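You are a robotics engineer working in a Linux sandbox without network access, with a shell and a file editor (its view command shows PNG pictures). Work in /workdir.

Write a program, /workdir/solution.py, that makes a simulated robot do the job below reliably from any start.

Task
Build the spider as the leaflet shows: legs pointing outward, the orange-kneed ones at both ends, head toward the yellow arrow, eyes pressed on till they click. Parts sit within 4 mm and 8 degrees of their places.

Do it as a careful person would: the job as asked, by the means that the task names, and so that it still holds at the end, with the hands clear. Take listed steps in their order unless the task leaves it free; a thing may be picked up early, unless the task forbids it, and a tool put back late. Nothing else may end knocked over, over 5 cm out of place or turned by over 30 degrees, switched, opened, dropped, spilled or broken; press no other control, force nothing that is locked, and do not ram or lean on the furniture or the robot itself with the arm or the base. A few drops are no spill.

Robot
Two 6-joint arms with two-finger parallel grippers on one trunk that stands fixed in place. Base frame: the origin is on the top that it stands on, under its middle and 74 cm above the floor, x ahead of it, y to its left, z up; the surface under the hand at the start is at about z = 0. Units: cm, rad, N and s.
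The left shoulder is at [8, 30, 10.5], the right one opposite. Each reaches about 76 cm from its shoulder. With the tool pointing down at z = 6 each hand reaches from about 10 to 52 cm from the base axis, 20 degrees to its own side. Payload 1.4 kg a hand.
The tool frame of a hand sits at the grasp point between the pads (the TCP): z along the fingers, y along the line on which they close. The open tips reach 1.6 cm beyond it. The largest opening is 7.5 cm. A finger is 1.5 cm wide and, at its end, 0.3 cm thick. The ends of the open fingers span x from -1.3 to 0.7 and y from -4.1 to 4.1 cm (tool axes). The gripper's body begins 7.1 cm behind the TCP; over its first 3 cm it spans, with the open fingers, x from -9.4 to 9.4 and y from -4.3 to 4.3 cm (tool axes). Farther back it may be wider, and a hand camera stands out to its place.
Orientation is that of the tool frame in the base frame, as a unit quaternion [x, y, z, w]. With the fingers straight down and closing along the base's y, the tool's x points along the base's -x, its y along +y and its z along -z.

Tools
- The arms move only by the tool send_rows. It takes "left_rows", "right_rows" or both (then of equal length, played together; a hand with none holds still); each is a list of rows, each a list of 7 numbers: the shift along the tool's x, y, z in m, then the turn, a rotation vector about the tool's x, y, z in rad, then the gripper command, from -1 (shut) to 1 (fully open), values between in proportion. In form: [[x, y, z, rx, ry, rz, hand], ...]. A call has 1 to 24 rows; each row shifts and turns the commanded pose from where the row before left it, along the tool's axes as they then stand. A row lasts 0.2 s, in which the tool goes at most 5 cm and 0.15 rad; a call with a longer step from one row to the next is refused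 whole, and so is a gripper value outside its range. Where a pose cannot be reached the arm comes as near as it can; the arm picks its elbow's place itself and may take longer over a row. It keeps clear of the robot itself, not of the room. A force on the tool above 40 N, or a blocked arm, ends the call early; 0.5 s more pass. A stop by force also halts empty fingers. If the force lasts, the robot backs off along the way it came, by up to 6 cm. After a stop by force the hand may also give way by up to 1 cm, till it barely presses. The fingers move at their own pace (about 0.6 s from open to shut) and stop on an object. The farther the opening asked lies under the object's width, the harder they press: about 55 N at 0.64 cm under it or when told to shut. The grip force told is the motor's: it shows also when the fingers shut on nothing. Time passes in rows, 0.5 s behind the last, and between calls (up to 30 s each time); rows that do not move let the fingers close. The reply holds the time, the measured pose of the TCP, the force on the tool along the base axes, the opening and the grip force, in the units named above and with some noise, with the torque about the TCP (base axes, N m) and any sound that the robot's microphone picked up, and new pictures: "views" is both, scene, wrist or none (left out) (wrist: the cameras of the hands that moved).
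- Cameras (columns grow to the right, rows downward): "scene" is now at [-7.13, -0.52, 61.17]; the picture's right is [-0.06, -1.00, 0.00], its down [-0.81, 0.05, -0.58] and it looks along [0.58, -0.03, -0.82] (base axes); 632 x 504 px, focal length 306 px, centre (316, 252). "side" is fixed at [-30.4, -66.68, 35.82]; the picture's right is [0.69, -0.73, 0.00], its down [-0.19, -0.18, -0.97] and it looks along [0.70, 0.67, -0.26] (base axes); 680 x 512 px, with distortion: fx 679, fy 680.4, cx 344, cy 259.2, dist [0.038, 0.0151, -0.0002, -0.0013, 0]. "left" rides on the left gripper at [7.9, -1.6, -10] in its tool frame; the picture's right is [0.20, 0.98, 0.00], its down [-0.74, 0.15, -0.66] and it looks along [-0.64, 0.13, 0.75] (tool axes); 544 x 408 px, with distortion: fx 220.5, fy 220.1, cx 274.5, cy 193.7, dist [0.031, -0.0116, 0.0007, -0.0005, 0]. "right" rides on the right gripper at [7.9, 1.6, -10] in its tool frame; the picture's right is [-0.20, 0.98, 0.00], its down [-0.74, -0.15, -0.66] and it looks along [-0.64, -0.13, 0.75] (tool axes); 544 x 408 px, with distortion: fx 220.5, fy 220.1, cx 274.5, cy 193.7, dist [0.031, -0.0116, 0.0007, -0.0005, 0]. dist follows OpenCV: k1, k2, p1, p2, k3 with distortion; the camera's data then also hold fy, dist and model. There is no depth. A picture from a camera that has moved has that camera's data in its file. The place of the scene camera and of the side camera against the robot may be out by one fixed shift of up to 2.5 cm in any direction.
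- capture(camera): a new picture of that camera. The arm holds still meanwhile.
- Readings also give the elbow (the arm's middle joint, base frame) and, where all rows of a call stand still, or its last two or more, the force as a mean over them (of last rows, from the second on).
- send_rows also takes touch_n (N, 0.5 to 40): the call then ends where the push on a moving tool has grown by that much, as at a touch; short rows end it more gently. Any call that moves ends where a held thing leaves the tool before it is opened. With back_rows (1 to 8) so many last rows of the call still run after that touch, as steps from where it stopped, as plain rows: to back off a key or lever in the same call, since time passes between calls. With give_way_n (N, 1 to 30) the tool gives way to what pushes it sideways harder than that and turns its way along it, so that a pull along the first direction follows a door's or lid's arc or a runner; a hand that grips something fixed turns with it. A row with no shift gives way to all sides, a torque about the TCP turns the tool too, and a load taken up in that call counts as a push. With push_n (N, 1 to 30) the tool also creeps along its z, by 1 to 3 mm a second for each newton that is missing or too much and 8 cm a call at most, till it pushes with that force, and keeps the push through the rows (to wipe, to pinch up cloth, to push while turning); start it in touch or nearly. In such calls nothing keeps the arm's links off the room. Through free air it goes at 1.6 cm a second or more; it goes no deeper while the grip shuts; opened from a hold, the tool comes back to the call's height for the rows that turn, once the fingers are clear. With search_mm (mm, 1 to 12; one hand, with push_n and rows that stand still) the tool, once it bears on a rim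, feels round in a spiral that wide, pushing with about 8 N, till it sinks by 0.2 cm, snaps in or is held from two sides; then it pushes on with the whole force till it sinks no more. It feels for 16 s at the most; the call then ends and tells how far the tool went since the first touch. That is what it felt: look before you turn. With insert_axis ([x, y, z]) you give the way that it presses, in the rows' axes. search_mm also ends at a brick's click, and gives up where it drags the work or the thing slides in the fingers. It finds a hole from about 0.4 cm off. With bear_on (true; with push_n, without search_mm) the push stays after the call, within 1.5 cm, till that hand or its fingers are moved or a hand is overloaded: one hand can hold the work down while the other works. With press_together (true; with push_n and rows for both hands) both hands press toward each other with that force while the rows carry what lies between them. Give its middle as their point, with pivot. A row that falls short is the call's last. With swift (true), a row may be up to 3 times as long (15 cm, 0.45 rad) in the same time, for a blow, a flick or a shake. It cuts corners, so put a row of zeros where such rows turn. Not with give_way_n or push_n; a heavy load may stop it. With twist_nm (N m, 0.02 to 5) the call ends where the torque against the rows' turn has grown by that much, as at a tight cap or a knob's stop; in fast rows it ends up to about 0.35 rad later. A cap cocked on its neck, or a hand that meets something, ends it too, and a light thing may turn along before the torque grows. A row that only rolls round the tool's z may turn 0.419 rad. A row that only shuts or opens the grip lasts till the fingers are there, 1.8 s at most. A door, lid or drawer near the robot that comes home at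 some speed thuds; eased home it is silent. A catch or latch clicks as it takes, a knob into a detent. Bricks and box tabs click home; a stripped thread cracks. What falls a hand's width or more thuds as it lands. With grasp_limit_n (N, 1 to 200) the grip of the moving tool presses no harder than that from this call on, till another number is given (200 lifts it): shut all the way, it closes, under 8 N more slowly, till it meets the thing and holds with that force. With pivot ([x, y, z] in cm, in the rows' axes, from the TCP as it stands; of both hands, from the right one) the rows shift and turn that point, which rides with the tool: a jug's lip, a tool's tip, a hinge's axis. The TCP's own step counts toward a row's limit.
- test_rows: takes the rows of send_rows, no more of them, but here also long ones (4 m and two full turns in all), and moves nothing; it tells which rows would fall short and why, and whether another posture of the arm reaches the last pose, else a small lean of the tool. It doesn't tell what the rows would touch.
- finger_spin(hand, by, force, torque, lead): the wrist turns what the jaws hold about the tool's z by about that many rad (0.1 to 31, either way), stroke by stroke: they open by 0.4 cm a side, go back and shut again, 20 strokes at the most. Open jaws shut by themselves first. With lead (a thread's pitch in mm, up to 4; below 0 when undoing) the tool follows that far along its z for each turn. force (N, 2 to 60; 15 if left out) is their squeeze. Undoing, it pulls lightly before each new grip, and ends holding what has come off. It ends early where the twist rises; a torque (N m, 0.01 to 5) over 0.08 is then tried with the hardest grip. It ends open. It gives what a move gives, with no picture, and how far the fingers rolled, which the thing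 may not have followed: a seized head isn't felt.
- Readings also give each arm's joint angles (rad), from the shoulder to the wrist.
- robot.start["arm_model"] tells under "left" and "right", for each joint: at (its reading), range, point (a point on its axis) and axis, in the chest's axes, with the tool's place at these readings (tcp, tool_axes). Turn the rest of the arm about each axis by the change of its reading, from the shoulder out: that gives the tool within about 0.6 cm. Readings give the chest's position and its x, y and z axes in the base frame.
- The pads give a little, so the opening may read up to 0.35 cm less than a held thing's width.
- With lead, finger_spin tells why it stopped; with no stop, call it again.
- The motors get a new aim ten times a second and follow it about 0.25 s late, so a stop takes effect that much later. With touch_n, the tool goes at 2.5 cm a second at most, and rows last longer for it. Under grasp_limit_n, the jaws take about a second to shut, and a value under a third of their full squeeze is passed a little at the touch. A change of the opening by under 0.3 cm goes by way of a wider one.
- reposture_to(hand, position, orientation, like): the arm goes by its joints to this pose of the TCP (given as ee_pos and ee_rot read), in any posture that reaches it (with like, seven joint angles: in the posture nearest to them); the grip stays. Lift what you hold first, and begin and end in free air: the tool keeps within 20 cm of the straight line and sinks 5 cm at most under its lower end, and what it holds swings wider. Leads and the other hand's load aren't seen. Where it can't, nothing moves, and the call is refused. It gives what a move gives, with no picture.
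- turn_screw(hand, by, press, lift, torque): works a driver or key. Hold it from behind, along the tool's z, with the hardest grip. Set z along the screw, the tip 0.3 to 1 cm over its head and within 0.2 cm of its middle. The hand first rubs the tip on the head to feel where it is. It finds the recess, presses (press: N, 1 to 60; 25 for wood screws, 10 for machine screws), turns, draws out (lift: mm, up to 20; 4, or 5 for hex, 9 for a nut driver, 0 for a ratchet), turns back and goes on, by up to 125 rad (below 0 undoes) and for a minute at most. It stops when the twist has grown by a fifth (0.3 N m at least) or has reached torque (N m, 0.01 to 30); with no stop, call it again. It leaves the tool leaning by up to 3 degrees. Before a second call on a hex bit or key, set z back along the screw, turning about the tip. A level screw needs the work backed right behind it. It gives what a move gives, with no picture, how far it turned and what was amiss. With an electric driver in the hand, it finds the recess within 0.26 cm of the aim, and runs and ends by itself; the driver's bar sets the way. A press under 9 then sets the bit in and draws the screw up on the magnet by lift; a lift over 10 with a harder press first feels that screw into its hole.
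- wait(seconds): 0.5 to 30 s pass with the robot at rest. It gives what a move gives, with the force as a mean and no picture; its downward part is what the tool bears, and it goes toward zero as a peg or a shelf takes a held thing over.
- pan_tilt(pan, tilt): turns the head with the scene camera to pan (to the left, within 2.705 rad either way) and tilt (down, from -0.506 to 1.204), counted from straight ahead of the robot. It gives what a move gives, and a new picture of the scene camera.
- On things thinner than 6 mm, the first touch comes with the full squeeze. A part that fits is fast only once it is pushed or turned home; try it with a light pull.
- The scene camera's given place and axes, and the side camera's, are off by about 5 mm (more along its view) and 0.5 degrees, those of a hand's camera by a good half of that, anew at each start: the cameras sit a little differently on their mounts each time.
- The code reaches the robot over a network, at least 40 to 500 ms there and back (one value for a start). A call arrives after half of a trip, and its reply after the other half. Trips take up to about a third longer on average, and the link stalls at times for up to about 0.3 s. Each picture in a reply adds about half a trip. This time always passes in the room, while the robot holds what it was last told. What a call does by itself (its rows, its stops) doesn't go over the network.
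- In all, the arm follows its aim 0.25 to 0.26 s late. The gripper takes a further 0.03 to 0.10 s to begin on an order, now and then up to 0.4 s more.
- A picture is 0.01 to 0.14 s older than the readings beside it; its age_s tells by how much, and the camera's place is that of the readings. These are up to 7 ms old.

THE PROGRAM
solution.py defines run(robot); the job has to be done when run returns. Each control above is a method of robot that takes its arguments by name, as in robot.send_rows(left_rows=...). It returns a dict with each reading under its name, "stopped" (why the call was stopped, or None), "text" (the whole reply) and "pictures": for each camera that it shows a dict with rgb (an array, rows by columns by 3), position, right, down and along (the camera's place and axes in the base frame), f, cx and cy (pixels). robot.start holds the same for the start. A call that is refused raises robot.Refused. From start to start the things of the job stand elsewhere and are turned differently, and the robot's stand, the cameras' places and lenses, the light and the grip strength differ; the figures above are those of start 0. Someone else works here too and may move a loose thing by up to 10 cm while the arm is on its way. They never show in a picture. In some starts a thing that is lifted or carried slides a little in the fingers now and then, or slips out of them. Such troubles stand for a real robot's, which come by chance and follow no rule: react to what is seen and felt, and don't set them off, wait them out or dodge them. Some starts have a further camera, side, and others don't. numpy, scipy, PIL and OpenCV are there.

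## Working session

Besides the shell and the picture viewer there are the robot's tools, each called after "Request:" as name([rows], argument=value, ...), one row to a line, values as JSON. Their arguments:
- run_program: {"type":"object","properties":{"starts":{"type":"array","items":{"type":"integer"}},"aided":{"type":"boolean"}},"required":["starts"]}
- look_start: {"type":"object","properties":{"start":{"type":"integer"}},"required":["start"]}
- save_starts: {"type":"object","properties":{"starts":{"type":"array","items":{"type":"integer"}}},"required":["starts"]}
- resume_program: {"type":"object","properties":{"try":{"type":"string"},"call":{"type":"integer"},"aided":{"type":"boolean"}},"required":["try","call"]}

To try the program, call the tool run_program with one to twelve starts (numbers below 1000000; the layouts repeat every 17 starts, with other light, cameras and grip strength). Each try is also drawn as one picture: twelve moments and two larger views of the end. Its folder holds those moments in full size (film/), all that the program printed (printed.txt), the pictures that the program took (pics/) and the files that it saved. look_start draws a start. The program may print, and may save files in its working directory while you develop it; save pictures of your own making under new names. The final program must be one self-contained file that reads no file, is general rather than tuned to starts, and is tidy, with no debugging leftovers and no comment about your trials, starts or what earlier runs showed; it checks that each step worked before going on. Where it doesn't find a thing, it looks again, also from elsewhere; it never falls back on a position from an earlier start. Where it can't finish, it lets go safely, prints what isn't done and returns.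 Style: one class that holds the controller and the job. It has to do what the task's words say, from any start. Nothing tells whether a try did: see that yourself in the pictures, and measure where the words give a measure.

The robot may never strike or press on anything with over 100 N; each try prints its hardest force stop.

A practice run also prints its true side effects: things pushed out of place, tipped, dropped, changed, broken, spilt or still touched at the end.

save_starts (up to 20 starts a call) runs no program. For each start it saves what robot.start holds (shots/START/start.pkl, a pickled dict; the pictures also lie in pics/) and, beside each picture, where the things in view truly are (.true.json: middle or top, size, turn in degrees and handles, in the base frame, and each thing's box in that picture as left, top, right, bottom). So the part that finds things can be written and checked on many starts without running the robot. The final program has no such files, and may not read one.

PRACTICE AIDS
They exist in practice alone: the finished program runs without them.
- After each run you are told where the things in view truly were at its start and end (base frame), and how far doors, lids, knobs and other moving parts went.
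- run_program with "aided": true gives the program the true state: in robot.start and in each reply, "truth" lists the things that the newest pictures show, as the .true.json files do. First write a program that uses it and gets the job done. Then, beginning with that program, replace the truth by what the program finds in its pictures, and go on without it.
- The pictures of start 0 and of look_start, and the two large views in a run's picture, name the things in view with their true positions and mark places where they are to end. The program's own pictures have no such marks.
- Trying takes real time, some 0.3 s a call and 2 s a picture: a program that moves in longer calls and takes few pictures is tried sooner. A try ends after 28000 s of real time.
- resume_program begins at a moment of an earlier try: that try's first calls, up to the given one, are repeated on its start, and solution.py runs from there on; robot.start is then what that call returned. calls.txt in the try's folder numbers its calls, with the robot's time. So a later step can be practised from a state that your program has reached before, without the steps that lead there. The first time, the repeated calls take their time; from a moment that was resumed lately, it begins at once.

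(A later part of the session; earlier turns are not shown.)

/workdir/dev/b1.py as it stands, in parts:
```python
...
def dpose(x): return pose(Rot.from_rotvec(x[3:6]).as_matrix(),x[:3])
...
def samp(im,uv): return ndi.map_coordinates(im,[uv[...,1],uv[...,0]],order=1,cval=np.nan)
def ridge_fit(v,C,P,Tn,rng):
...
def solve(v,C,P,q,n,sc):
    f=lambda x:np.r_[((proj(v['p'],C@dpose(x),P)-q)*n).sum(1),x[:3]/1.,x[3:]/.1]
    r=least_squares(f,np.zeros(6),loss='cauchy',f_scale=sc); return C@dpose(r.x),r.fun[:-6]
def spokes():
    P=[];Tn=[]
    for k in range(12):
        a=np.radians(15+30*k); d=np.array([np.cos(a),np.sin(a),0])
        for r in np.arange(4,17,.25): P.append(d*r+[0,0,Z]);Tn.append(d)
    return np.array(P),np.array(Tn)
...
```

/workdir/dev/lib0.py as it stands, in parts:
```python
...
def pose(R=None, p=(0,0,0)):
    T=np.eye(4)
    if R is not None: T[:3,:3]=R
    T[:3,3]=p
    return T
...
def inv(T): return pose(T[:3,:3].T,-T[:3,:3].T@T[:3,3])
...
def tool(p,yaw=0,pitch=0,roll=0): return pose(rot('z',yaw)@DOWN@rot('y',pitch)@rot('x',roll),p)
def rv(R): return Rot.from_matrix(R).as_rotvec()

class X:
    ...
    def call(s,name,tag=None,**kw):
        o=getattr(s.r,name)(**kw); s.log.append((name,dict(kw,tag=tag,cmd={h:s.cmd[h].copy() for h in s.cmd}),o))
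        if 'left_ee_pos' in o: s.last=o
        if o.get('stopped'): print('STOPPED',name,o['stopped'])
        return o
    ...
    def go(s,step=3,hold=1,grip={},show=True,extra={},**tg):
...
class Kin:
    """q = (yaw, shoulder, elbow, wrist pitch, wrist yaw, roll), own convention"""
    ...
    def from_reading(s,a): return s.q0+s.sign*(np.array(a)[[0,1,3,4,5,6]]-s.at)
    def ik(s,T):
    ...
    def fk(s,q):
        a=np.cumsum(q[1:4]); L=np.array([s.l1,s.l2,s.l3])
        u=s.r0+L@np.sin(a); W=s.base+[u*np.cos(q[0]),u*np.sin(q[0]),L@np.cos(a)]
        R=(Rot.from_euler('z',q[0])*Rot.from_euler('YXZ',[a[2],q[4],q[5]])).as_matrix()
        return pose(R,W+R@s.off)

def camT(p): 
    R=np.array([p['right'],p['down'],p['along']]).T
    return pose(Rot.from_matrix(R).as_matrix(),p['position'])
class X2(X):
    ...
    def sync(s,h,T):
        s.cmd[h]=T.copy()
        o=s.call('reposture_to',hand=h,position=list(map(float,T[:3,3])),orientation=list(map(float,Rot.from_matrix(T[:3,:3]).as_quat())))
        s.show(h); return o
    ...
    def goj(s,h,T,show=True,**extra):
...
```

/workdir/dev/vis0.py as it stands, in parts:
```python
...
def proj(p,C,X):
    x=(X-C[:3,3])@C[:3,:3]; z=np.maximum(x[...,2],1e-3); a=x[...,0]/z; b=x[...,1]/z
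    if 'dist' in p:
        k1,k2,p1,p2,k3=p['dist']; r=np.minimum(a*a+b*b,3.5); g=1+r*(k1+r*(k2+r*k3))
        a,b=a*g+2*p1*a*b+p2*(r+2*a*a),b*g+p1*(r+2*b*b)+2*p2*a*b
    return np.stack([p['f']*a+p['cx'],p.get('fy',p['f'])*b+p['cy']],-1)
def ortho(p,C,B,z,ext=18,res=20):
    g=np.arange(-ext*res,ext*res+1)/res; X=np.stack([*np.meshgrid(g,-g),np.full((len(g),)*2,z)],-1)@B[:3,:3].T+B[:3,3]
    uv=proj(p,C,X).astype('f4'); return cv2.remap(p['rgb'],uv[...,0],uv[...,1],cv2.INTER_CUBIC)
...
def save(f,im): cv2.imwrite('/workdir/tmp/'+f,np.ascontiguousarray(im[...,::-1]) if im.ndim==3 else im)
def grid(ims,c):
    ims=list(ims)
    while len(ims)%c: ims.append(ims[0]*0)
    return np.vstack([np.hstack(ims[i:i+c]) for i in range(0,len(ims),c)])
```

```bash
cd /workdir/dev; cat > b3.py <<'E'
from b1 import *
for v,C in zip(V,pickle.load(open('C0.pkl','rb'))): v['C']=C
TS=np.linspace(.15,.85,8)
def rings(R):
    P=[];Tn=[];I=[]
    for k in range(len(R)):
        for j in range(12):
            a=np.radians(15+30*(j+TS)); p=np.c_[R[k]*np.cos(a),R[k]*np.sin(a),a*0+Z]; t=np.gradient(p,axis=0)
            P.append(p);Tn.append(t/np.linalg.norm(t,axis=1)[:,None]);I+= [k*len(TS)+i for i in range(len(TS))]
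    return np.vstack(P),np.vstack(Tn),np.array(I)
def back(p,C,uv,z):
    K=np.array([[p['f'],0,p['cx']],[0,p.get('fy',p['f']),p['cy']],[0,0,1]])
    x=cv2.undistortPointsIter(np.array(uv,float).reshape(-1,1,2),K,p.get('dist',np.zeros(5)),None,None,(3,30,1e-9))[:,0]; d=np.c_[x,np.ones(len(x))]@C[:3,:3].T
    return C[:3,3]+d*((z-C[2,3])/d[:,2])[:,None]
if __name__=='__main__':
  R=np.outer(3.8+2.3*np.arange(7),1-.085*np.sin(np.pi*TS))
  Ps,Ts=spokes()
  P,Tn,I=rings(R); PP=np.r_[P,Ps];TT=np.r_[Tn,Ts]
  rg=np.random.default_rng(0)
  for v in V:
    ok,q,n=ridge_fit(v,v['C'],Ps,Ts,3); C=v['C']
    J=np.array([((proj(v['p'],C@dpose(np.eye(6)[i]*1e-4*(1 if i<3 else .05)),Ps[ok])-proj(v['p'],C,Ps[ok]))*n[ok]).sum(1) for i in range(6)]).T
    N=np.linalg.svd(J,full_matrices=False)[2][3:]*[1,1,1,.05,.05,.05]
    rb=cv2.GaussianBlur(np.clip(v['r'],-.03,.05)*(cv2.GaussianBlur(v['pu'],(0,0),3)>.1),(0,0),1.2)
    xs=rg.normal(size=(1500,3))@N*1.2; sc=[np.nansum(samp(rb,proj(v['p'],C@dpose(x),P))) for x in xs]; v['C']=C@dpose(xs[np.argmax(sc)])
  for it in range(8):
    P,Tn,I=rings(R); PP=np.r_[P,Ps];TT=np.r_[Tn,Ts]; ii=[];rr=[];st_=[]
    for v in V:
        ok,q,n=ridge_fit(v,v['C'],PP,TT,5 if it<4 else 3); v['C'],res=solve(v,v['C'],PP[ok],q[ok],n[ok],.5); st_.append(np.percentile(abs(res),75))
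        o=ok[:len(P)]; X=back(v['p'],v['C'],q[:len(P)][o],Z); ii+=list(I[o]); rr+=list(np.hypot(X[:,0],X[:,1]))
    ii=np.array(ii);rr=np.array(rr)
    R=np.array([np.median(rr[ii==i]) for i in range(R.size)]).reshape(R.shape)
  print(np.array(st_)); np.set_printoptions(precision=3); print(R); print(R/R[:,3:4]); print(np.diff(R.mean(1)))
  pickle.dump([v['C'] for v in V],open('C2.pkl','wb'))
  O=[]
  for v in V:
    o=ortho(v['p'],v['C'],np.eye(4),Z,18,25); O.append(o)
  O=np.array(O); w=(O.max(-1)>70)[...,None]; M=(O*w).sum(0,dtype='f4')/np.maximum(w.sum(0),1); np.save('M.npy',M); save('a.png',M.astype('u1'))
  print(np.array([v['C'][:3,3]-(inv(B)@camT(v['p']))[:3,3] for v in V])[::5])
E
python3 -W ignore b3.py
```

```text
[0.59 0.71 0.89 1.18 0.57 0.59 0.62 0.72 1.29 1.05 0.64 0.88 0.92 1.   0.62 0.5  0.54 0.61 0.56 1.11 0.52 1.73 0.6  0.56 0.66 0.55 0.74 0.73 0.64 0.9  1.29
 0.69 0.81 0.99 0.57 0.62 0.52 0.56 0.88 0.59 0.83 0.67 0.76 0.89 0.46 0.43 0.67 0.66 1.57 0.46 0.57 0.6 ]
[[ 3.599  3.553  3.522  3.504  3.506  3.525  3.553  3.586]
 [ 5.855  5.762  5.689  5.654  5.652  5.686  5.755  5.855]
 [ 8.113  7.971  7.867  7.807  7.809  7.867  7.974  8.12 ]
 [10.394 10.191 10.065 10.003  9.996 10.06  10.183 10.376]
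 [12.641 12.399 12.248 12.172 12.174 12.222 12.361 12.597]
 [14.897 14.604 14.419 14.351 14.281 14.331 14.569 14.987]
 [16.846 16.42  16.349 16.279 16.253 16.417 16.609 16.845]]
[[1.027 1.014 1.005 1.    1.    1.006 1.014 1.023]
 [1.036 1.019 1.006 1.    1.    1.006 1.018 1.036]
 [1.039 1.021 1.008 1.    1.    1.008 1.021 1.04 ]
 [1.039 1.019 1.006 1.    0.999 1.006 1.018 1.037]
 [1.038 1.019 1.006 1.    1.    1.004 1.016 1.035]
 [1.038 1.018 1.005 1.    0.995 0.999 1.015 1.044]
 [1.035 1.009 1.004 1.    0.998 1.008 1.02  1.035]]
[2.195 2.203 2.217 2.193 2.203 1.947]
[[-1.371  0.591 -0.488]
 [-0.972  0.931  1.822]
 [-1.103  1.279  1.684]
 [-1.907  0.549  0.849]
 [ 0.454  1.815  2.556]
 [-1.555  0.882  1.066]
 [ 0.96   0.146 -1.28 ]
 [ 1.459  1.142  0.801]
 [ 1.04   0.816 -1.746]
 [ 1.469  0.883 -1.398]
 [ 2.052  1.461 -0.907]]
```

View /workdir/tmp/a.png

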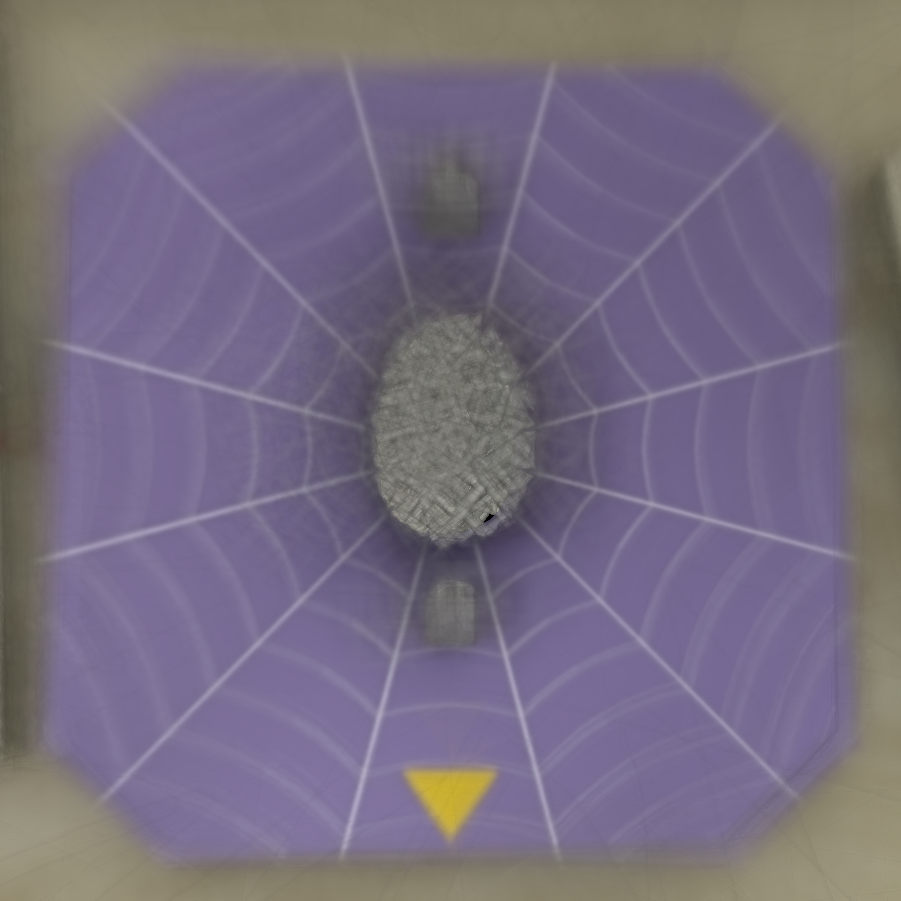

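```bash
cd /workdir/dev; cat > b4.py <<'E'
from b3 import *
for v,C in zip(V,pickle.load(open('C2.pkl','rb'))): v['C']=C
def rings2(R,s):
    P=[];Tn=[];I=[];S=[]
    for k in range(len(R)):
        for j in range(12):
            a=np.radians(15+30*(j+TS)); r=(R[k,j,0]+R[k,j,1]*(TS-.5))*(1-s*np.sin(np.pi*TS)); p=np.c_[r*np.cos(a),r*np.sin(a),a*0+Z]; t=np.gradient(p,axis=0)
            P.append(p);Tn.append(t/np.linalg.norm(t,axis=1)[:,None]);I+= [k*12+j]*len(TS); S+=list(TS)
    return np.vstack(P),np.vstack(Tn),np.array(I),np.array(S)
s=.07; R=np.zeros((7,12,2)); R[...,0]=(3.72+2.35*np.arange(7))[:,None]
Ps,Ts=spokes()
for it in range(14):
    P,Tn,I,S=rings2(R,s); PP=np.r_[P,Ps];TT=np.r_[Tn,Ts]; ii=[];rr=[];st_=[];ss=[]
    for v in V:
        ok,q,n=ridge_fit(v,v['C'],PP,TT,5 if it<6 else 3); v['C'],res=solve(v,v['C'],PP[ok],q[ok],n[ok],.5); st_.append(np.percentile(abs(res),75))
        o=ok[:len(P)]; X=back(v['p'],v['C'],q[:len(P)][o],Z); ii+=list(I[o]); rr+=list(np.hypot(X[:,0],X[:,1])); ss+=list(((np.degrees(np.arctan2(X[:,1],X[:,0]))-15)%30)/30)
    ii=np.array(ii);rr=np.array(rr);ss=np.array(ss)
    for i in range(84):
        m=ii==i
        if m.sum()>20: R[i//12,i%12]=least_squares(lambda x:(x[0]+x[1]*(ss[m]-.5))*(1-s*np.sin(np.pi*ss[m]))-rr[m],R[i//12,i%12],loss='cauchy',f_scale=.03).x
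print(np.array(st_)); print(R[...,0]); print(R[...,1])
pickle.dump([v['C'] for v in V],open('C3.pkl','wb'))
E
python3 -W ignore b4.py
```

```text
[0.33 0.47 0.59 0.96 0.29 0.25 0.27 0.35 1.09 0.43 0.33 0.56 0.77 0.94 0.33 0.26 0.49 0.47 0.28 1.16 0.25 1.6  0.31 0.38 0.3  0.36 0.41 0.6  0.55 0.92 0.61
 0.34 0.73 0.51 0.45 0.35 0.35 0.38 0.36 0.36 0.49 0.42 0.86 0.88 0.4  0.33 0.48 0.37 1.32 0.45 0.39 0.56]
[[ 3.77  3.76  3.72  4.18  3.78  3.76  3.78  3.77  3.76  3.77  3.77  3.77]
 [ 6.06  6.1   6.13  6.09  6.06  6.09  6.12  6.17  5.34  6.16  6.11  6.07]
 [ 8.36  8.4   8.46  8.37  8.36  8.42  8.54  8.62  8.62  8.57  8.52  8.41]
 [10.64 10.68 10.73 10.62 10.64 10.77 10.97 11.1  11.06 11.05 10.97 10.77]
 [12.9  12.94 13.01 12.87 12.88 13.15 13.45 13.59 13.59 13.56 13.44 13.14]
 [15.14 15.17 15.48 15.06 15.1  15.5  15.96 16.09 15.98 15.63 15.94 15.57]
 [17.35 17.43 17.82 17.31 17.3  17.82 18.5  18.68 17.82 17.96 18.45 17.82]]
[[-0.03  0.09  0.   -1.88 -0.02  0.03  0.07 -0.01  0.07 -0.01  0.02 -0.02]
 [-0.01  0.03  0.02 -0.04  0.03  0.06  0.06  0.03  0.25 -0.03 -0.04 -0.05]
 [-0.07  0.08  0.05 -0.03  0.07  0.12  0.11  0.01 -0.03 -0.05 -0.06 -0.12]
 [-0.08  0.07 -0.12 -0.08  0.11  0.29  0.11 -0.05 -0.04  0.   -0.13 -0.26]
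 [-0.16  0.13 -0.27 -0.04  0.17  0.53  0.08 -0.04 -0.04  0.01 -0.18 -0.48]
 [-0.1   0.09  0.35  0.03  0.13  0.8   0.2  -0.07 -0.28 -0.51 -0.32 -0.43]
 [-0.02  0.47  0.   -0.2   0.25  0.    0.09  0.09  0.   -0.53 -0.45  0.  ]]
```

```bash
cd /workdir/dev; cat > b5.py <<'E'
from b3 import *
def web(w,TS=TS):
    r0,dr,s,sy,s2=w;P=[];Tn=[]
    for k in range(7):
        for j in range(12):
            a=np.radians(15+30*(j+TS)); r=(r0+k*dr)*(1-s*np.sin(np.pi*TS)-s2*4*TS*(1-TS)); p=np.c_[r*np.cos(a),r*np.sin(a),a*0+Z]; P.append(p);Tn.append(np.gradient(p,axis=0))
    Ps,Ts=spokes(); P=np.vstack(P+[Ps])*[1,sy,1];Tn=np.vstack(Tn+[Ts])*[1,sy,1]
    return P,Tn/np.linalg.norm(Tn,axis=1)[:,None]
if __name__=='__main__':
  w=np.array([3.6,2.28,.07,32/30,0]); rg=np.random.default_rng(0)
  P,Tn=web(w); ns=7*12*8
  for v in V:
    for rng in(25,15,8,4,3):
        ok,q,n=ridge_fit(v,v['C'],P[ns:],Tn[ns:],rng); v['C'],res=solve(v,v['C'],P[ns:][ok],q[ok],n[ok],rng/8)
    C=v['C'];Ps=P[ns:]
    J=np.array([((proj(v['p'],C@dpose(np.eye(6)[i]*1e-4*(1 if i<3 else .05)),Ps[ok])-proj(v['p'],C,Ps[ok]))*n[ok]).sum(1) for i in range(6)]).T
    N=np.linalg.svd(J,full_matrices=False)[2][3:]*[1,1,1,.05,.05,.05]
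    rb=cv2.GaussianBlur(np.clip(v['r'],-.03,.05)*(cv2.GaussianBlur(v['pu'],(0,0),3)>.1),(0,0),1.2)
    xs=rg.normal(size=(1500,3))@N*1.; sc=[np.nansum(samp(rb,proj(v['p'],C@dpose(x),P[:ns]))) for x in xs]; v['C']=C@dpose(xs[np.argmax(sc)])
  for it in range(6):
    P,Tn=web(w); A=[];b=[];st_=[]
    for v in V:
        for _ in range(2): ok,q,n=ridge_fit(v,v['C'],P,Tn,5 if it<3 else 2); v['C'],res=solve(v,v['C'],P[ok],q[ok],n[ok],.5 if it<3 else .15)
        st_.append(np.percentile(abs(res),75)); C=v['C']; u=proj(v['p'],C,P[ok]); W=1/np.sqrt(1+(res/.2)**2)
        J=np.array([((proj(v['p'],C@dpose(np.eye(6)[i]*1e-5),P[ok])-u)*n[ok]).sum(1)/1e-5 for i in range(6)]).T*W[:,None]
        K=np.array([((proj(v['p'],C,web(w+np.eye(5)[i]*1e-5)[0][ok])-u)*n[ok]).sum(1)/1e-5 for i in(0,2,3,4)]).T*W[:,None]
        A.append(K-J@np.linalg.lstsq(J,K)[0]); b.append(res*W)
    w[[0,2,3,4]]-=np.linalg.lstsq(np.vstack(A),np.hstack(b))[0]; print(w.round(4).tolist(),np.median(st_))
  print(np.array(st_)); pickle.dump([v['C'] for v in V],open('C4.pkl','wb'))
  O=np.array([ortho(v['p'],v['C'],np.eye(4),Z,18,25) for v,s in zip(V,st_) if s<.3]); w=(O.max(-1)>70)[...,None]; M=(O*w).sum(0,dtype='f4')/np.maximum(w.sum(0),1); np.save('M.npy',M); save('a.png',M.astype('u1'))
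E
python3 -W ignore b5.py
```

```text
[3.6324, 2.28, 0.0328, 1.0665, 0.039] 0.15361640296141182
[3.643, 2.28, 0.0234, 1.0664, 0.0488] 0.1274610621796728
[3.6468, 2.28, 0.0206, 1.0664, 0.0516] 0.12378611234415039
[3.648, 2.28, 0.0196, 1.0664, 0.0527] 0.11798392167524058
[3.6485, 2.28, 0.0192, 1.0664, 0.053] 0.11817312312210647
[3.6487, 2.28, 0.0191, 1.0664, 0.0531] 0.1185976353582088
[0.14 0.14 0.1  0.12 0.13 0.13 0.13 0.13 0.12 0.09 0.12 0.12 0.1  0.1  0.12 0.12 0.12 0.13 0.13 0.12 0.11 0.11 0.12 0.13 0.12 0.12 0.1  0.11 0.11 0.11 0.12
 0.12 0.1  0.11 0.11 0.11 0.11 0.16 0.1  0.15 0.15 0.12 0.13 0.11 0.16 0.12 0.11 0.13 0.09 0.13 0.11 0.13]
```

View /workdir/tmp/a.png

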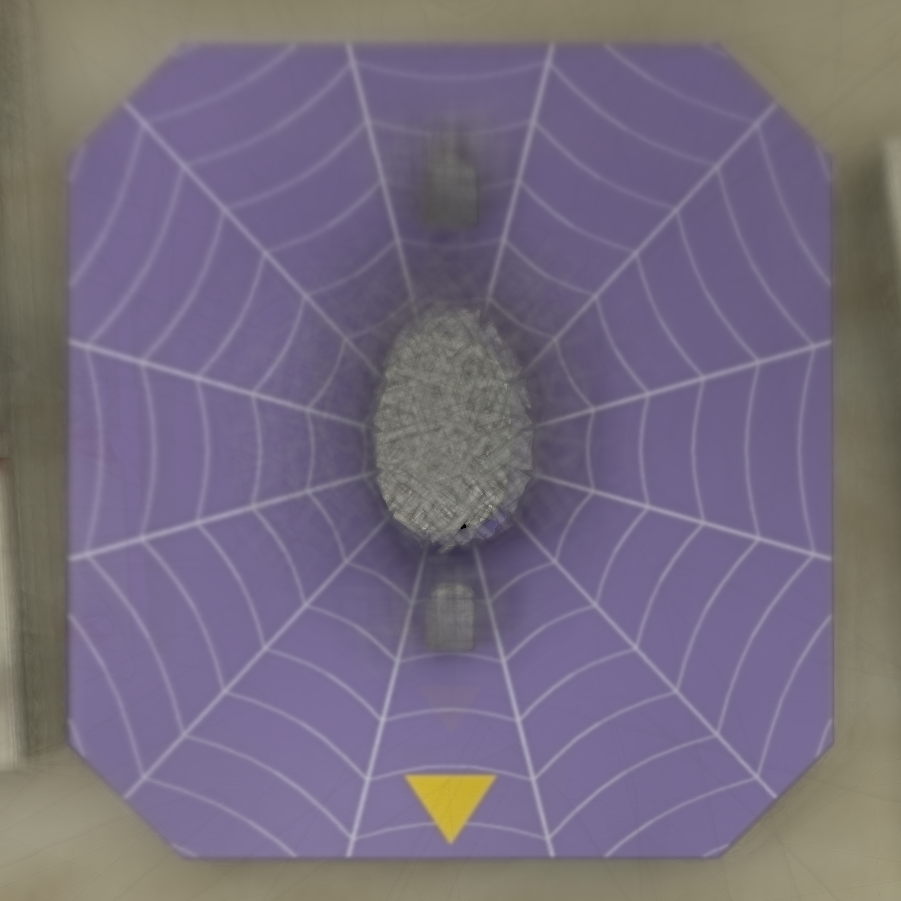

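```bash
cd /workdir/dev; cat > b6.py <<'E'
from b5 import *
W=np.array([3.6,2.25,.019,32/30,.053]); WP,WT=web(W)
def refine(v,rs=(3,2,2)):
    for rng in rs: ok,q,n=ridge_fit(v,v['C'],WP,WT,rng); v['C'],res=solve(v,v['C'],WP[ok],q[ok],n[ok],rng/10)
    return ok.sum(),np.median(abs(res))
if __name__=='__main__':
  for v,C in zip(V,pickle.load(open('C4.pkl','rb'))):
    C[:3,3]=(C[:3,3]-[0,0,Z])*2.25/2.28+[0,0,Z]; v['C']=C; refine(v)
  pickle.dump([v['C'] for v in V],open('C5.pkl','wb'))
  for c in([1.9,1,0],[1.5,3,0],[0,-6.3,0],[0,9.5,0]):
    sc={}
    for z in np.arange(3,5.6,.05):
        M=np.mean([ortho(v['p'],v['C'],pose(None,c),z,1.2,20)[...,1] for v in V],0); sc[z]=(np.array(np.gradient(M))**2).sum()
    print(c,max(sc,key=sc.get))
  M=np.median([ortho(v['p'],v['C'],pose(None,[0,0,0]),5.2,5,80) for v in V],0).astype('u1')
  M2=[np.median([ortho(v['p'],v['C'],pose(None,[0,y,0]),z,2.5,80) for v in V],0).astype('u1') for y,z in((9,3.6),(-6,3.6))]
  save('a.png',np.hstack([M,np.vstack(M2)[:801]]))
E
python3 -W ignore b6.py
```

```text
[1.9, 1, 0] 4.799999999999994
[1.5, 3, 0] 4.799999999999994
[0, -6.3, 0] 3.249999999999999
[0, 9.5, 0] 3.05
```

View /workdir/tmp/a.png

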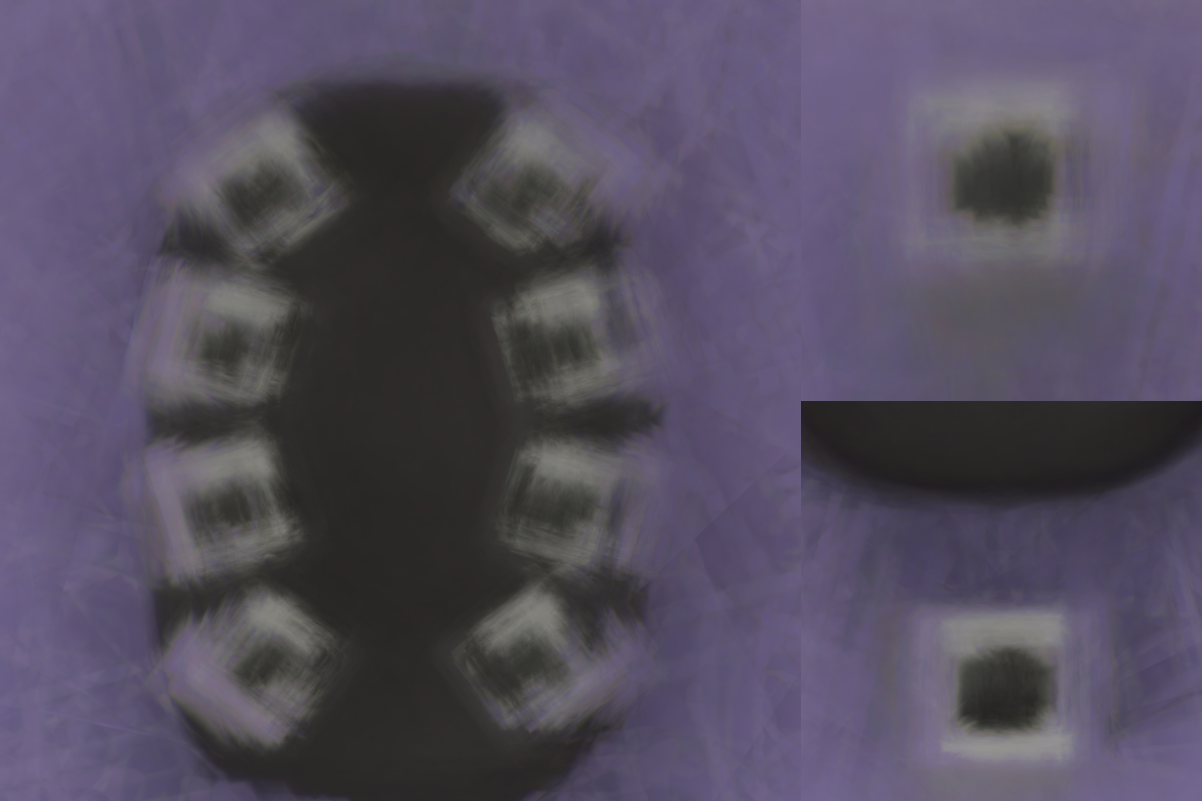

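```bash
cd /workdir/dev; cat > b7.py <<'E'
from b6 import *
from scipy.special import erf
for v,C in zip(V,pickle.load(open('C5.pkl','rb'))): v['C']=C
if __name__=='__main__':
  for c in([0,-7,0],[0,9.5,0]):
    sc={}
    for z in np.arange(2.6,3.6,.05):
        M=np.mean([ortho(v['p'],v['C'],pose(None,c),z,1.3,20)[...,1] for v in V],0); sc[z]=(np.array(np.gradient(M))**2).sum()
    print(c,max(sc,key=sc.get))
  M=np.median([ortho(v['p'],v['C'],pose(None,[0,0,0]),4.8,5,80) for v in V],0).astype('u1')
  M2=[np.median([ortho(v['p'],v['C'],pose(None,[0,y,0]),z,2.5,80) for v in V],0).astype('u1') for y,z in((9.5,3.0),(-7,3.25))]
  save('a.png',np.hstack([M,np.vstack(M2)[:801]]))
  for c,a,z in [((sx*x,y),sx*a,4.8) for sx in(1,-1) for x,y,a in((1.6,2.7,52),(2.05,.8,14),(2.05,-1.3,-14),(1.6,-3.3,-52))]+[((0,9.5),0,3.),((0,-7),0,3.25)]:
    M=np.median([ortho(v['p'],v['C'],pose(None,[*c,0]),z,1.3,30)[...,1] for v in V],0); g=np.arange(-39,40)/30; X,Y=np.meshgrid(g,-g)
    def f(x):
        u=np.cos(x[2])*(X-x[0])+np.sin(x[2])*(Y-x[1]); w=-np.sin(x[2])*(X-x[0])+np.cos(x[2])*(Y-x[1])
        sq=lambda h:(1+erf((h-abs(u))/x[5]))*(1+erf((h-abs(w))/x[5]))/4
        u0=np.cos(np.radians(a))*X+np.sin(np.radians(a))*Y; w0=-np.sin(np.radians(a))*X+np.cos(np.radians(a))*Y
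        return ((x[6]+x[7]*sq(x[3])+x[8]*sq(x[4])-M)*(np.maximum(abs(u0),abs(w0))<(.95 if z>4 else 1.3))).ravel()
    x=least_squares(f,[0,0,np.radians(a),.8,.5,.08,50,60,-60],loss='soft_l1',f_scale=5).x; print(np.round(np.array(c)+x[:2],3).tolist(),np.degrees(x[2]).round(1),x[3:6].round(3).tolist())
E
python3 -W ignore b7.py
cat > c1.py <<'E'
from b7 import *
for h in('left','right'):
    k=Kin(st['arm_model'][h],st['chest position']); U=[v for v in V if v['cam']==h]
    Trd=lambda o:pose(Rot.from_quat(o[h+'_ee_rot']).as_matrix(),o[h+'_ee_pos'])
    Ms=[inv(Trd(v['rd']))@camT(v['p']) for v in U]; M=pose(Rot.from_matrix([m[:3,:3] for m in Ms]).mean().as_matrix(),np.mean([m[:3,3] for m in Ms],0)); print(M.round(4).tolist(), np.std([m[:3,3] for m in Ms],0))
    Q=np.array([k.ik(camT(v['p'])@inv(M)) for v in U]); dQ=np.sign(np.diff(np.r_[Q[:1],Q],axis=0))
    def model(x,i,mode):
        q=Q[i]+x[:6]
        if mode>=1: q=q+x[15:21]*(Q[i]-Q.mean(0))
        if mode>=2: q=q+x[21:27]*dQ[i]
        return k.fk(q)@M@dpose(x[6:12])
    def f(x,mode):
        Bw=pose(None,[0,0,.4])@B@dpose([x[12],x[13],0,0,0,x[14]]); r=[]
        for i,v in enumerate(U):
            A=model(x,i,mode)@inv(M); O=Bw@v['C']@inv(M); r.append(np.r_[A[:3,3]-O[:3,3],15*rv(A[:3,:3]@O[:3,:3].T)])
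        return np.r_[np.ravel(r),x[:6]*.5,x[6:9]*.1,x[9:12]*8,x[12:14],x[14]*8,x[15:]*.5]
    r=f(np.zeros(27),0)[:-27].reshape(-1,6); print('raw',r.mean(0)*[1,1,1,3.8,3.8,3.8],r.std(0)*[1,1,1,3.8,3.8,3.8])
    for mode in(0,1,2):
        s=least_squares(f,np.zeros(27),args=(mode,)); x=s.x; r=s.fun[:-27].reshape(-1,6)
        print(mode,'rms',r.std(0)*[1,1,1,3.8,3.8,3.8],'off',np.degrees(x[:6]),'cam',x[6:9],np.degrees(x[9:12]),x[12:15]); 
    print(x[15:21]*100,np.degrees(x[21:]))
E
python3 -W ignore c1.py
```

```text
[0, -7, 0] 3.249999999999998
[0, 9.5, 0] 3.0499999999999985
[1.652, 2.972] 52.3 [0.743, 0.381, 0.031]
[2.113, 1.023] 17.3 [0.76, 0.44, 0.108]
[2.111, -1.056] -17.0 [0.755, 0.455, 0.111]
[1.66, -3.04] -53.3 [0.762, 0.448, 0.103]
[-1.66, 2.998] -52.4 [0.753, 0.43, 0.112]
[-2.126, 1.025] -16.7 [0.76, 0.443, 0.107]
[-2.124, -1.058] 17.5 [0.757, 0.442, 0.112]
[-1.67, -3.042] 53.8 [0.761, 0.443, 0.098]
[-0.031, 9.89] 0.0 [1.079, 0.669, 0.135]
[-0.006, -6.994] 0.1 [24.924, 0.493, 0.07]
[[0.2023, -0.7382, -0.6436, 7.8444], [0.9793, 0.1522, 0.1332, -1.6025], [-0.0003, -0.6572, 0.7537, -10.0457], [0.0, 0.0, 0.0, 1.0]] [0.04 0.04 0.02]
raw [ 0.07 -0.5   0.5  -1.17 -0.13 -0.89] [0.68 0.28 2.02 0.3  0.37 0.17]
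0 rms [0.64 0.32 1.87 0.43 0.67 0.28] off [-0.26  3.08 -1.89  0.66 -2.38 -0.72] cam [ 0.01  0.21 -0.15] [-0.21 -0.78 -0.69] [ 0.73  0.83 -0.  ]
1 rms [0.58 0.31 1.8  0.96 0.74 0.26] off [-0.3   0.5   0.51  0.44 -2.36 -0.8 ] cam [-0.08  0.2  -0.04] [ 0.07 -0.61 -0.53] [ 0.14  0.16 -0.  ]
2 rms [0.54 0.31 1.79 0.99 0.78 0.43] off [-0.21  0.5   0.38  0.44 -2.22 -0.72] cam [-0.1   0.13 -0.06] [ 0.18 -0.53 -0.45] [ 0.14  0.16 -0.  ]
[ 2.02  7.55  0.78 -1.53  0.4   0.25] [-0.38  0.33 -0.11 -0.04 -0.5  -0.15]
[[-0.2035, -0.7381, -0.6433, 7.9009], [0.9791, -0.1529, -0.1343, 1.6048], [0.0008, -0.6571, 0.7538, -10.1214], [0.0, 0.0, 0.0, 1.0]] [0.05 0.07 0.02]
raw [-0.13 -0.16 -0.1   1.37  2.09 -1.76] [0.23 0.23 0.24 0.35 0.36 0.31]
0 rms [0.05 0.05 0.06 0.14 0.09 0.13] off [ 1.12  0.16  0.08 -0.83  2.03 -2.08] cam [-0.21 -0.01 -0.24] [-0.15  0.24  0.22] [ 0.05 -0.02  0.01]
1 rms [0.04 0.04 0.05 0.11 0.1  0.12] off [ 1.14  0.2  -0.17 -0.61  2.04 -2.03] cam [-0.21 -0.06 -0.18] [-0.17  0.24  0.23] [ 0.04 -0.01  0.01]
2 rms [0.03 0.03 0.04 0.1  0.08 0.08] off [ 1.14  0.21 -0.2  -0.57  2.07 -1.99] cam [-0.2  -0.06 -0.16] [-0.18  0.24  0.23] [ 0.03 -0.    0.01]
[ 0.26  1.32  0.89  0.11 -0.43  0.06] [-0.11 -0.06  0.03  0.02 -0.01 -0.03]
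```

View /workdir/tmp/a.png

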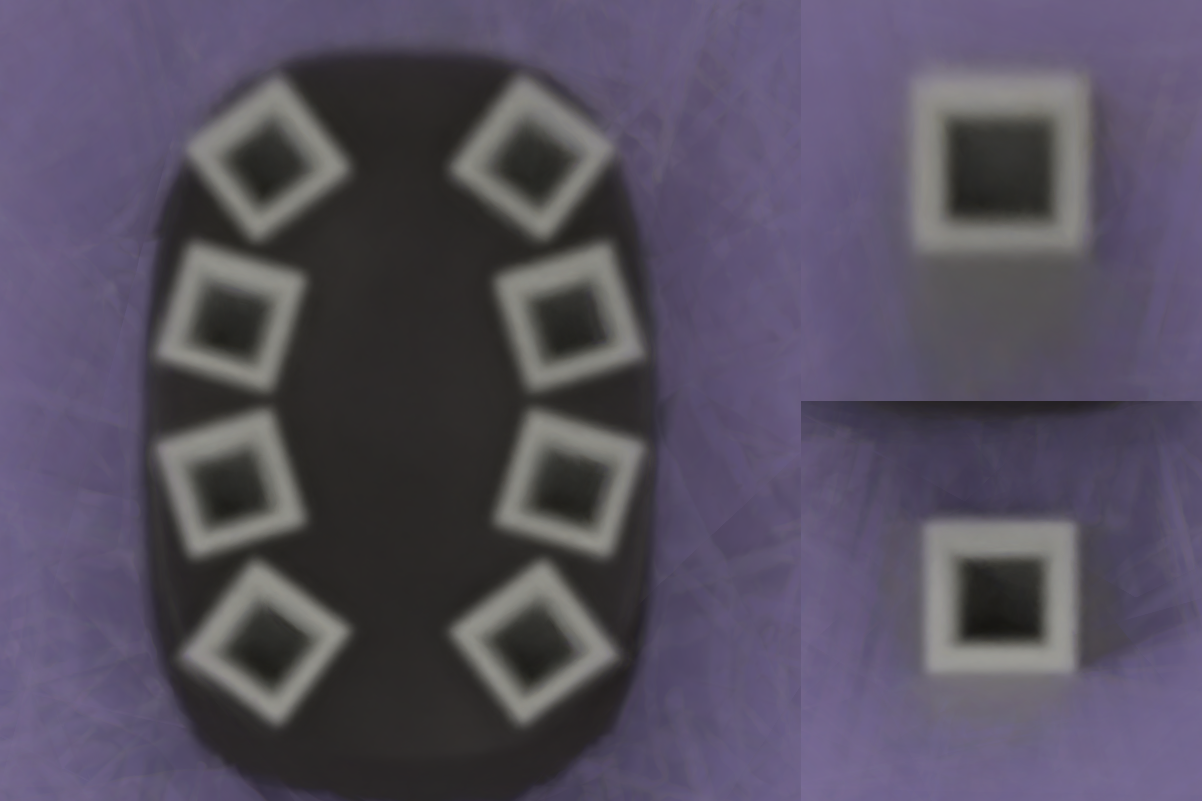

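```bash
cd /workdir
cd dev; sed -i 's/U=\[v for v in V if v\[.cam.\]==h\]/U=[v for v in V if v["cam"]==h and np.linalg.norm((B@v["C"])[:3,3]-v["p"]["position"])<4]; print(len(U))/' c1.py; python3 -W ignore c1.py | head -7
python3 - <<'E'
from vis0 import *
ims=[]
for s in range(17):
    st=pickle.load(open(f'../shots/{s}/start.pkl','rb'))
    for h in('left','right'):
        T=pose(Rot.from_quat(st[h+'_ee_rot']).as_matrix(),st[h+'_ee_pos']); M=inv(T)@camT(st['pictures'][h]); p=st['pictures'][h]
        if s<8: print(M[:3,3],np.degrees(rv(M[:3,:3])),p['cx'],p['cy'],end=' | ')
    if s<8: print()
    if s in(1,2,3,4,5,7,11,12,13): ims.append(st['pictures']['left' if s%2 else 'right']['rgb'])
save('a.png',grid(ims,3))
E
```

```text
24
[[0.2023, -0.7382, -0.6436, 7.8457], [0.9793, 0.1522, 0.1332, -1.5972], [-0.0004, -0.6572, 0.7537, -10.045], [0.0, 0.0, 0.0, 1.0]] [0.04 0.03 0.02]
raw [ 0.26 -0.44 -0.08 -1.14 -0.11 -0.89] [0.14 0.17 0.12 0.28 0.38 0.16]
0 rms [0.06 0.06 0.07 0.16 0.08 0.14] off [-0.09  0.15  0.18  0.73 -0.93 -0.77] cam [-0.03  0.1  -0.43] [-0.1   0.06  0.06] [-0.04 -0.05  0.  ]
1 rms [0.06 0.04 0.06 0.16 0.07 0.11] off [-0.11  0.24 -0.04  0.87 -0.96 -0.82] cam [-0.03  0.07 -0.4 ] [-0.11  0.05  0.05] [-0.01 -0.02  0.  ]
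2 rms [0.05 0.02 0.06 0.15 0.07 0.1 ] off [-0.08  0.26 -0.1   0.89 -0.93 -0.8 ] cam [-0.04  0.05 -0.4 ] [-0.1   0.07  0.06] [-0.01 -0.01  0.  ]
[ 0.15  0.41  0.58  0.17 -0.36 -0.07] [-0.12  0.07  0.04 -0.01 -0.05  0.01]
[  7.8   -1.61 -10.05] [-34.4  -27.99  74.8 ] 274.5 193.7 | [  7.9    1.53 -10.11] [-29.53 -36.28  96.87] 274.5 193.7 | 
[  7.87  -1.64 -10.03] [-34.47 -27.92  74.66] 274.5 193.7 | [  7.97   1.59 -10.1 ] [-29.59 -36.25  96.74] 274.5 193.7 | 
[  7.87  -1.69 -10.06] [-34.43 -28.    74.75] 274.5 193.7 | [  7.91   1.7  -10.09] [-29.55 -36.14  96.91] 274.5 193.7 | 
[  7.9   -1.66 -10.06] [-34.43 -28.06  74.69] 274.5 193.7 | [  7.88   1.77 -10.09] [-29.53 -36.37  96.89] 274.5 193.7 | 
[  7.89  -1.67 -10.05] [-34.44 -27.86  74.88] 274.5 193.7 | [  7.87   1.77 -10.11] [-29.53 -36.24  96.88] 274.5 193.7 | 
[  7.84  -1.7  -10.08] [-34.43 -27.95  74.82] 274.5 193.7 | [  7.92   1.73 -10.12] [-29.37 -36.3   96.94] 274.5 193.7 | 
[  7.89  -1.66 -10.06] [-34.41 -27.95  74.77] 274.5 193.7 | [  7.91   1.7  -10.11] [-29.49 -36.17  96.89] 274.5 193.7 | 
[  7.86  -1.67 -10.03] [-34.41 -27.96  74.69] 274.5 193.7 | [  7.95   1.7  -10.09] [-29.47 -36.27  96.84] 274.5 193.7 | 
```

View /workdir/tmp/a.png

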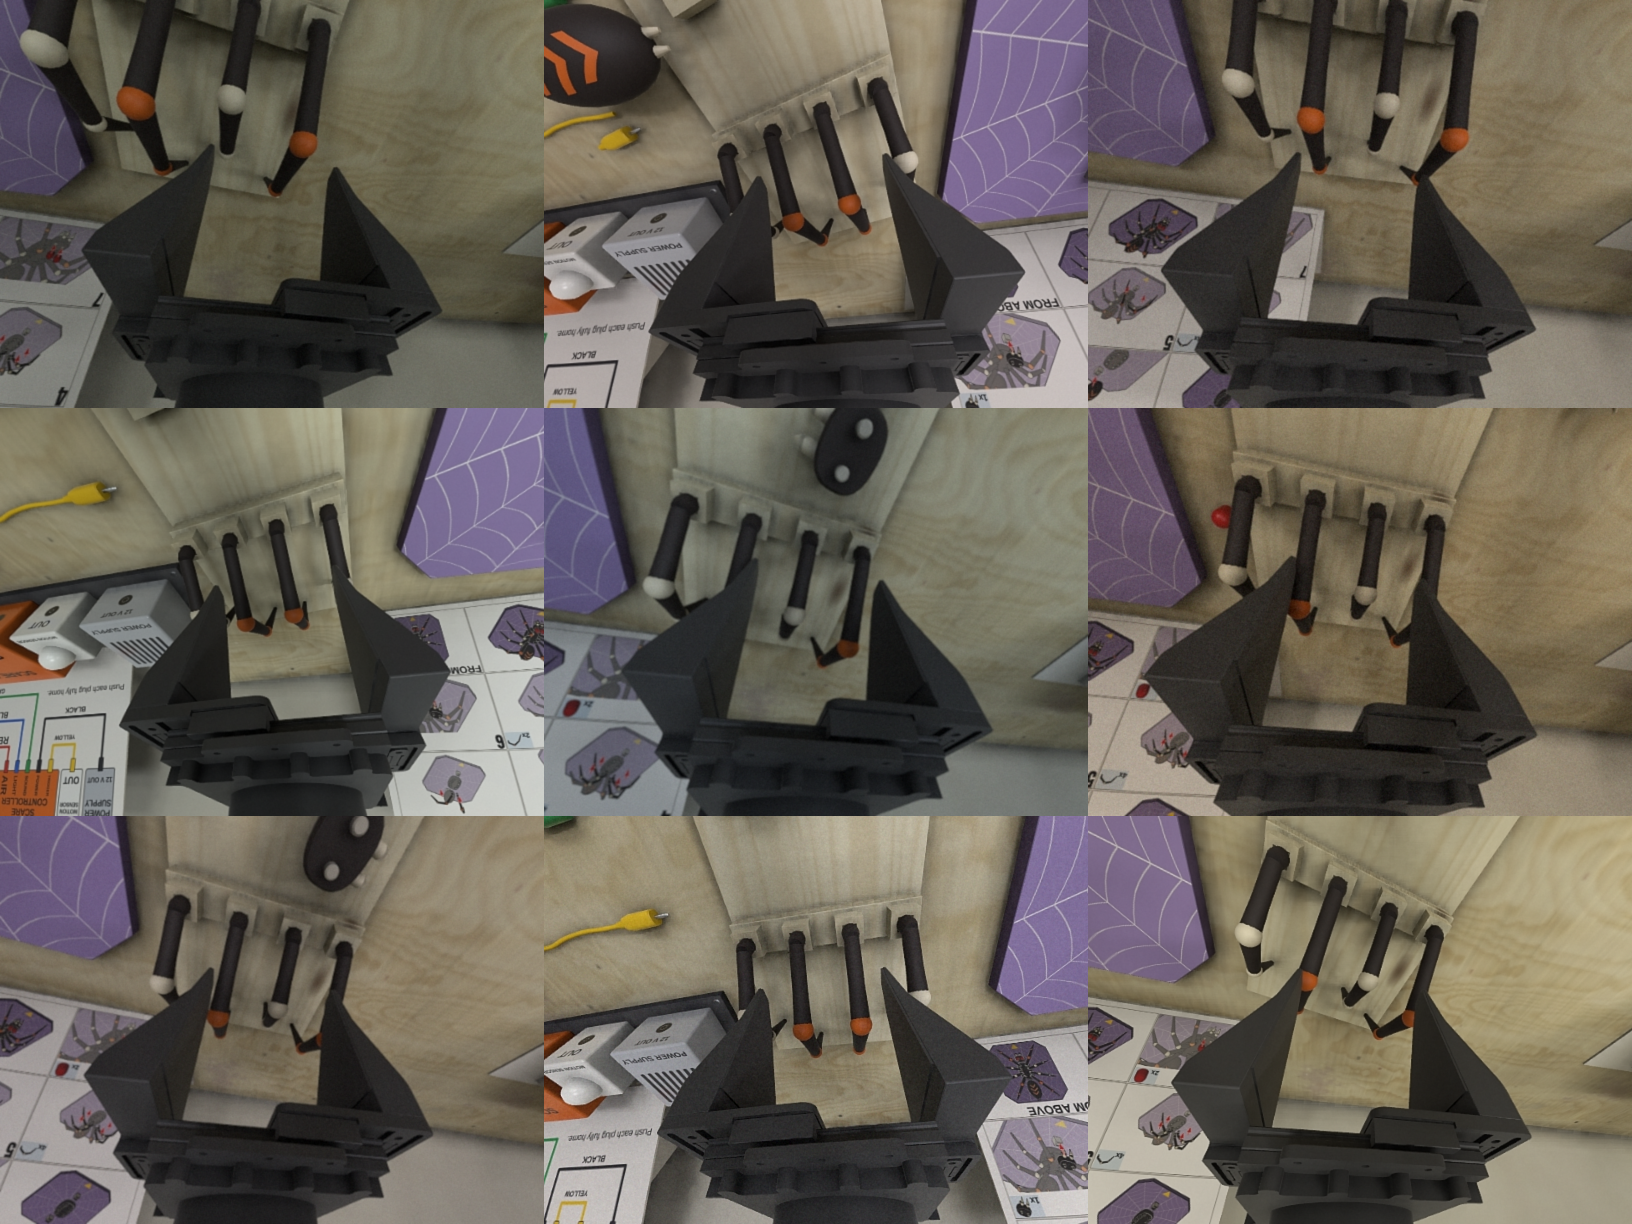

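```bash
cd /workdir; cat >> dev/x2.py <<'E'
def play(s,h,Q,hold=0,**extra):
    k=s.k[h]; P=[s.cmd[h]]+[k.fk(q) for q in Q]; D=[inv(a)@b for a,b in zip(P,P[1:])]
    R=[[*map(float,d[:3,3]/100),*map(float,rv(d[:3,:3])),s.grip[h]] for d in D]+[[0]*6+[s.grip[h]]]*hold
    s.cmd[h]=P[-1]
    for i in range(0,len(R),24): o=s.call('send_rows',**{h+'_rows':R[i:i+24]},**extra)
    return o
X2.play=play
E
cat > dev/e3.py <<'E'
def main(x):
    rng=np.random.default_rng(1); t0=time.time()
    x.go(left=tool([39.7,29.6,14]),right=tool([39.7,-29.6,14]),show=False)
    x.go(left=tool([36,30,24],0,-25),right=tool([36,-30,24],0,-25),show=False)
    h='left';k=x.k[h]; x.sync(h,tool([33,30,24],0,-25))
    def err(T): 
        A=x.T(h); return np.r_[10*(A[:3,3]-T[:3,3]),np.degrees(k.from_reading(x.last[h+'_joint angles'])-k.ik(T))]
    out={}
    for name,A,N,rep in(('none',0,1,1),('a1n12',1.,12,1),('a1n22',1.,22,1),('a2n22',2.,22,1),('a.8n12x2',.8,12,2)):
        E=[];E2=[];rng=np.random.default_rng(1)
        for i in range(7):
            T=tool([rng.uniform(28,36),rng.uniform(0,10),rng.uniform(11,14)],rng.uniform(-90,-20),-20); q=k.ik(T)
            x.goj(h,T,show=False)
            D=[np.radians(A)*(1-j/(N-1+1e-9))*(-1)**j*np.array([1,1,-1,1,1,1]) for j in range(N) for _ in range(rep)]
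            x.play(h,[q+d for d in D]); E.append(err(T))
            if A:
                dq=q-k.ik(x.T(h)); x.play(h,[q+dq+d for d in D]); E2.append(err(T))
        print(name,'mean',np.mean(E,0),'std',np.std(E,0))
        if E2: print('   2nd mean',np.mean(E2,0),'std',np.std(E2,0))
    for i in range(3): x.call('wait',seconds=2); print(err(T))
    for j in list(range(1,9))+list(range(7,-9,-1)):
        x.play(h,[q+np.radians(.15*j)]); print('%.2f'%(.15*j),err(T)[3:],x.last[h+'_ft_force'],x.last[h+'_wrist_torque'])
    print(time.time()-t0)
E
cat dev/base.py dev/kin.py dev/x2.py > dev/lib0.py; cat dev/lib0.py dev/e3.py > solution.py
```

```text
(no output)
```

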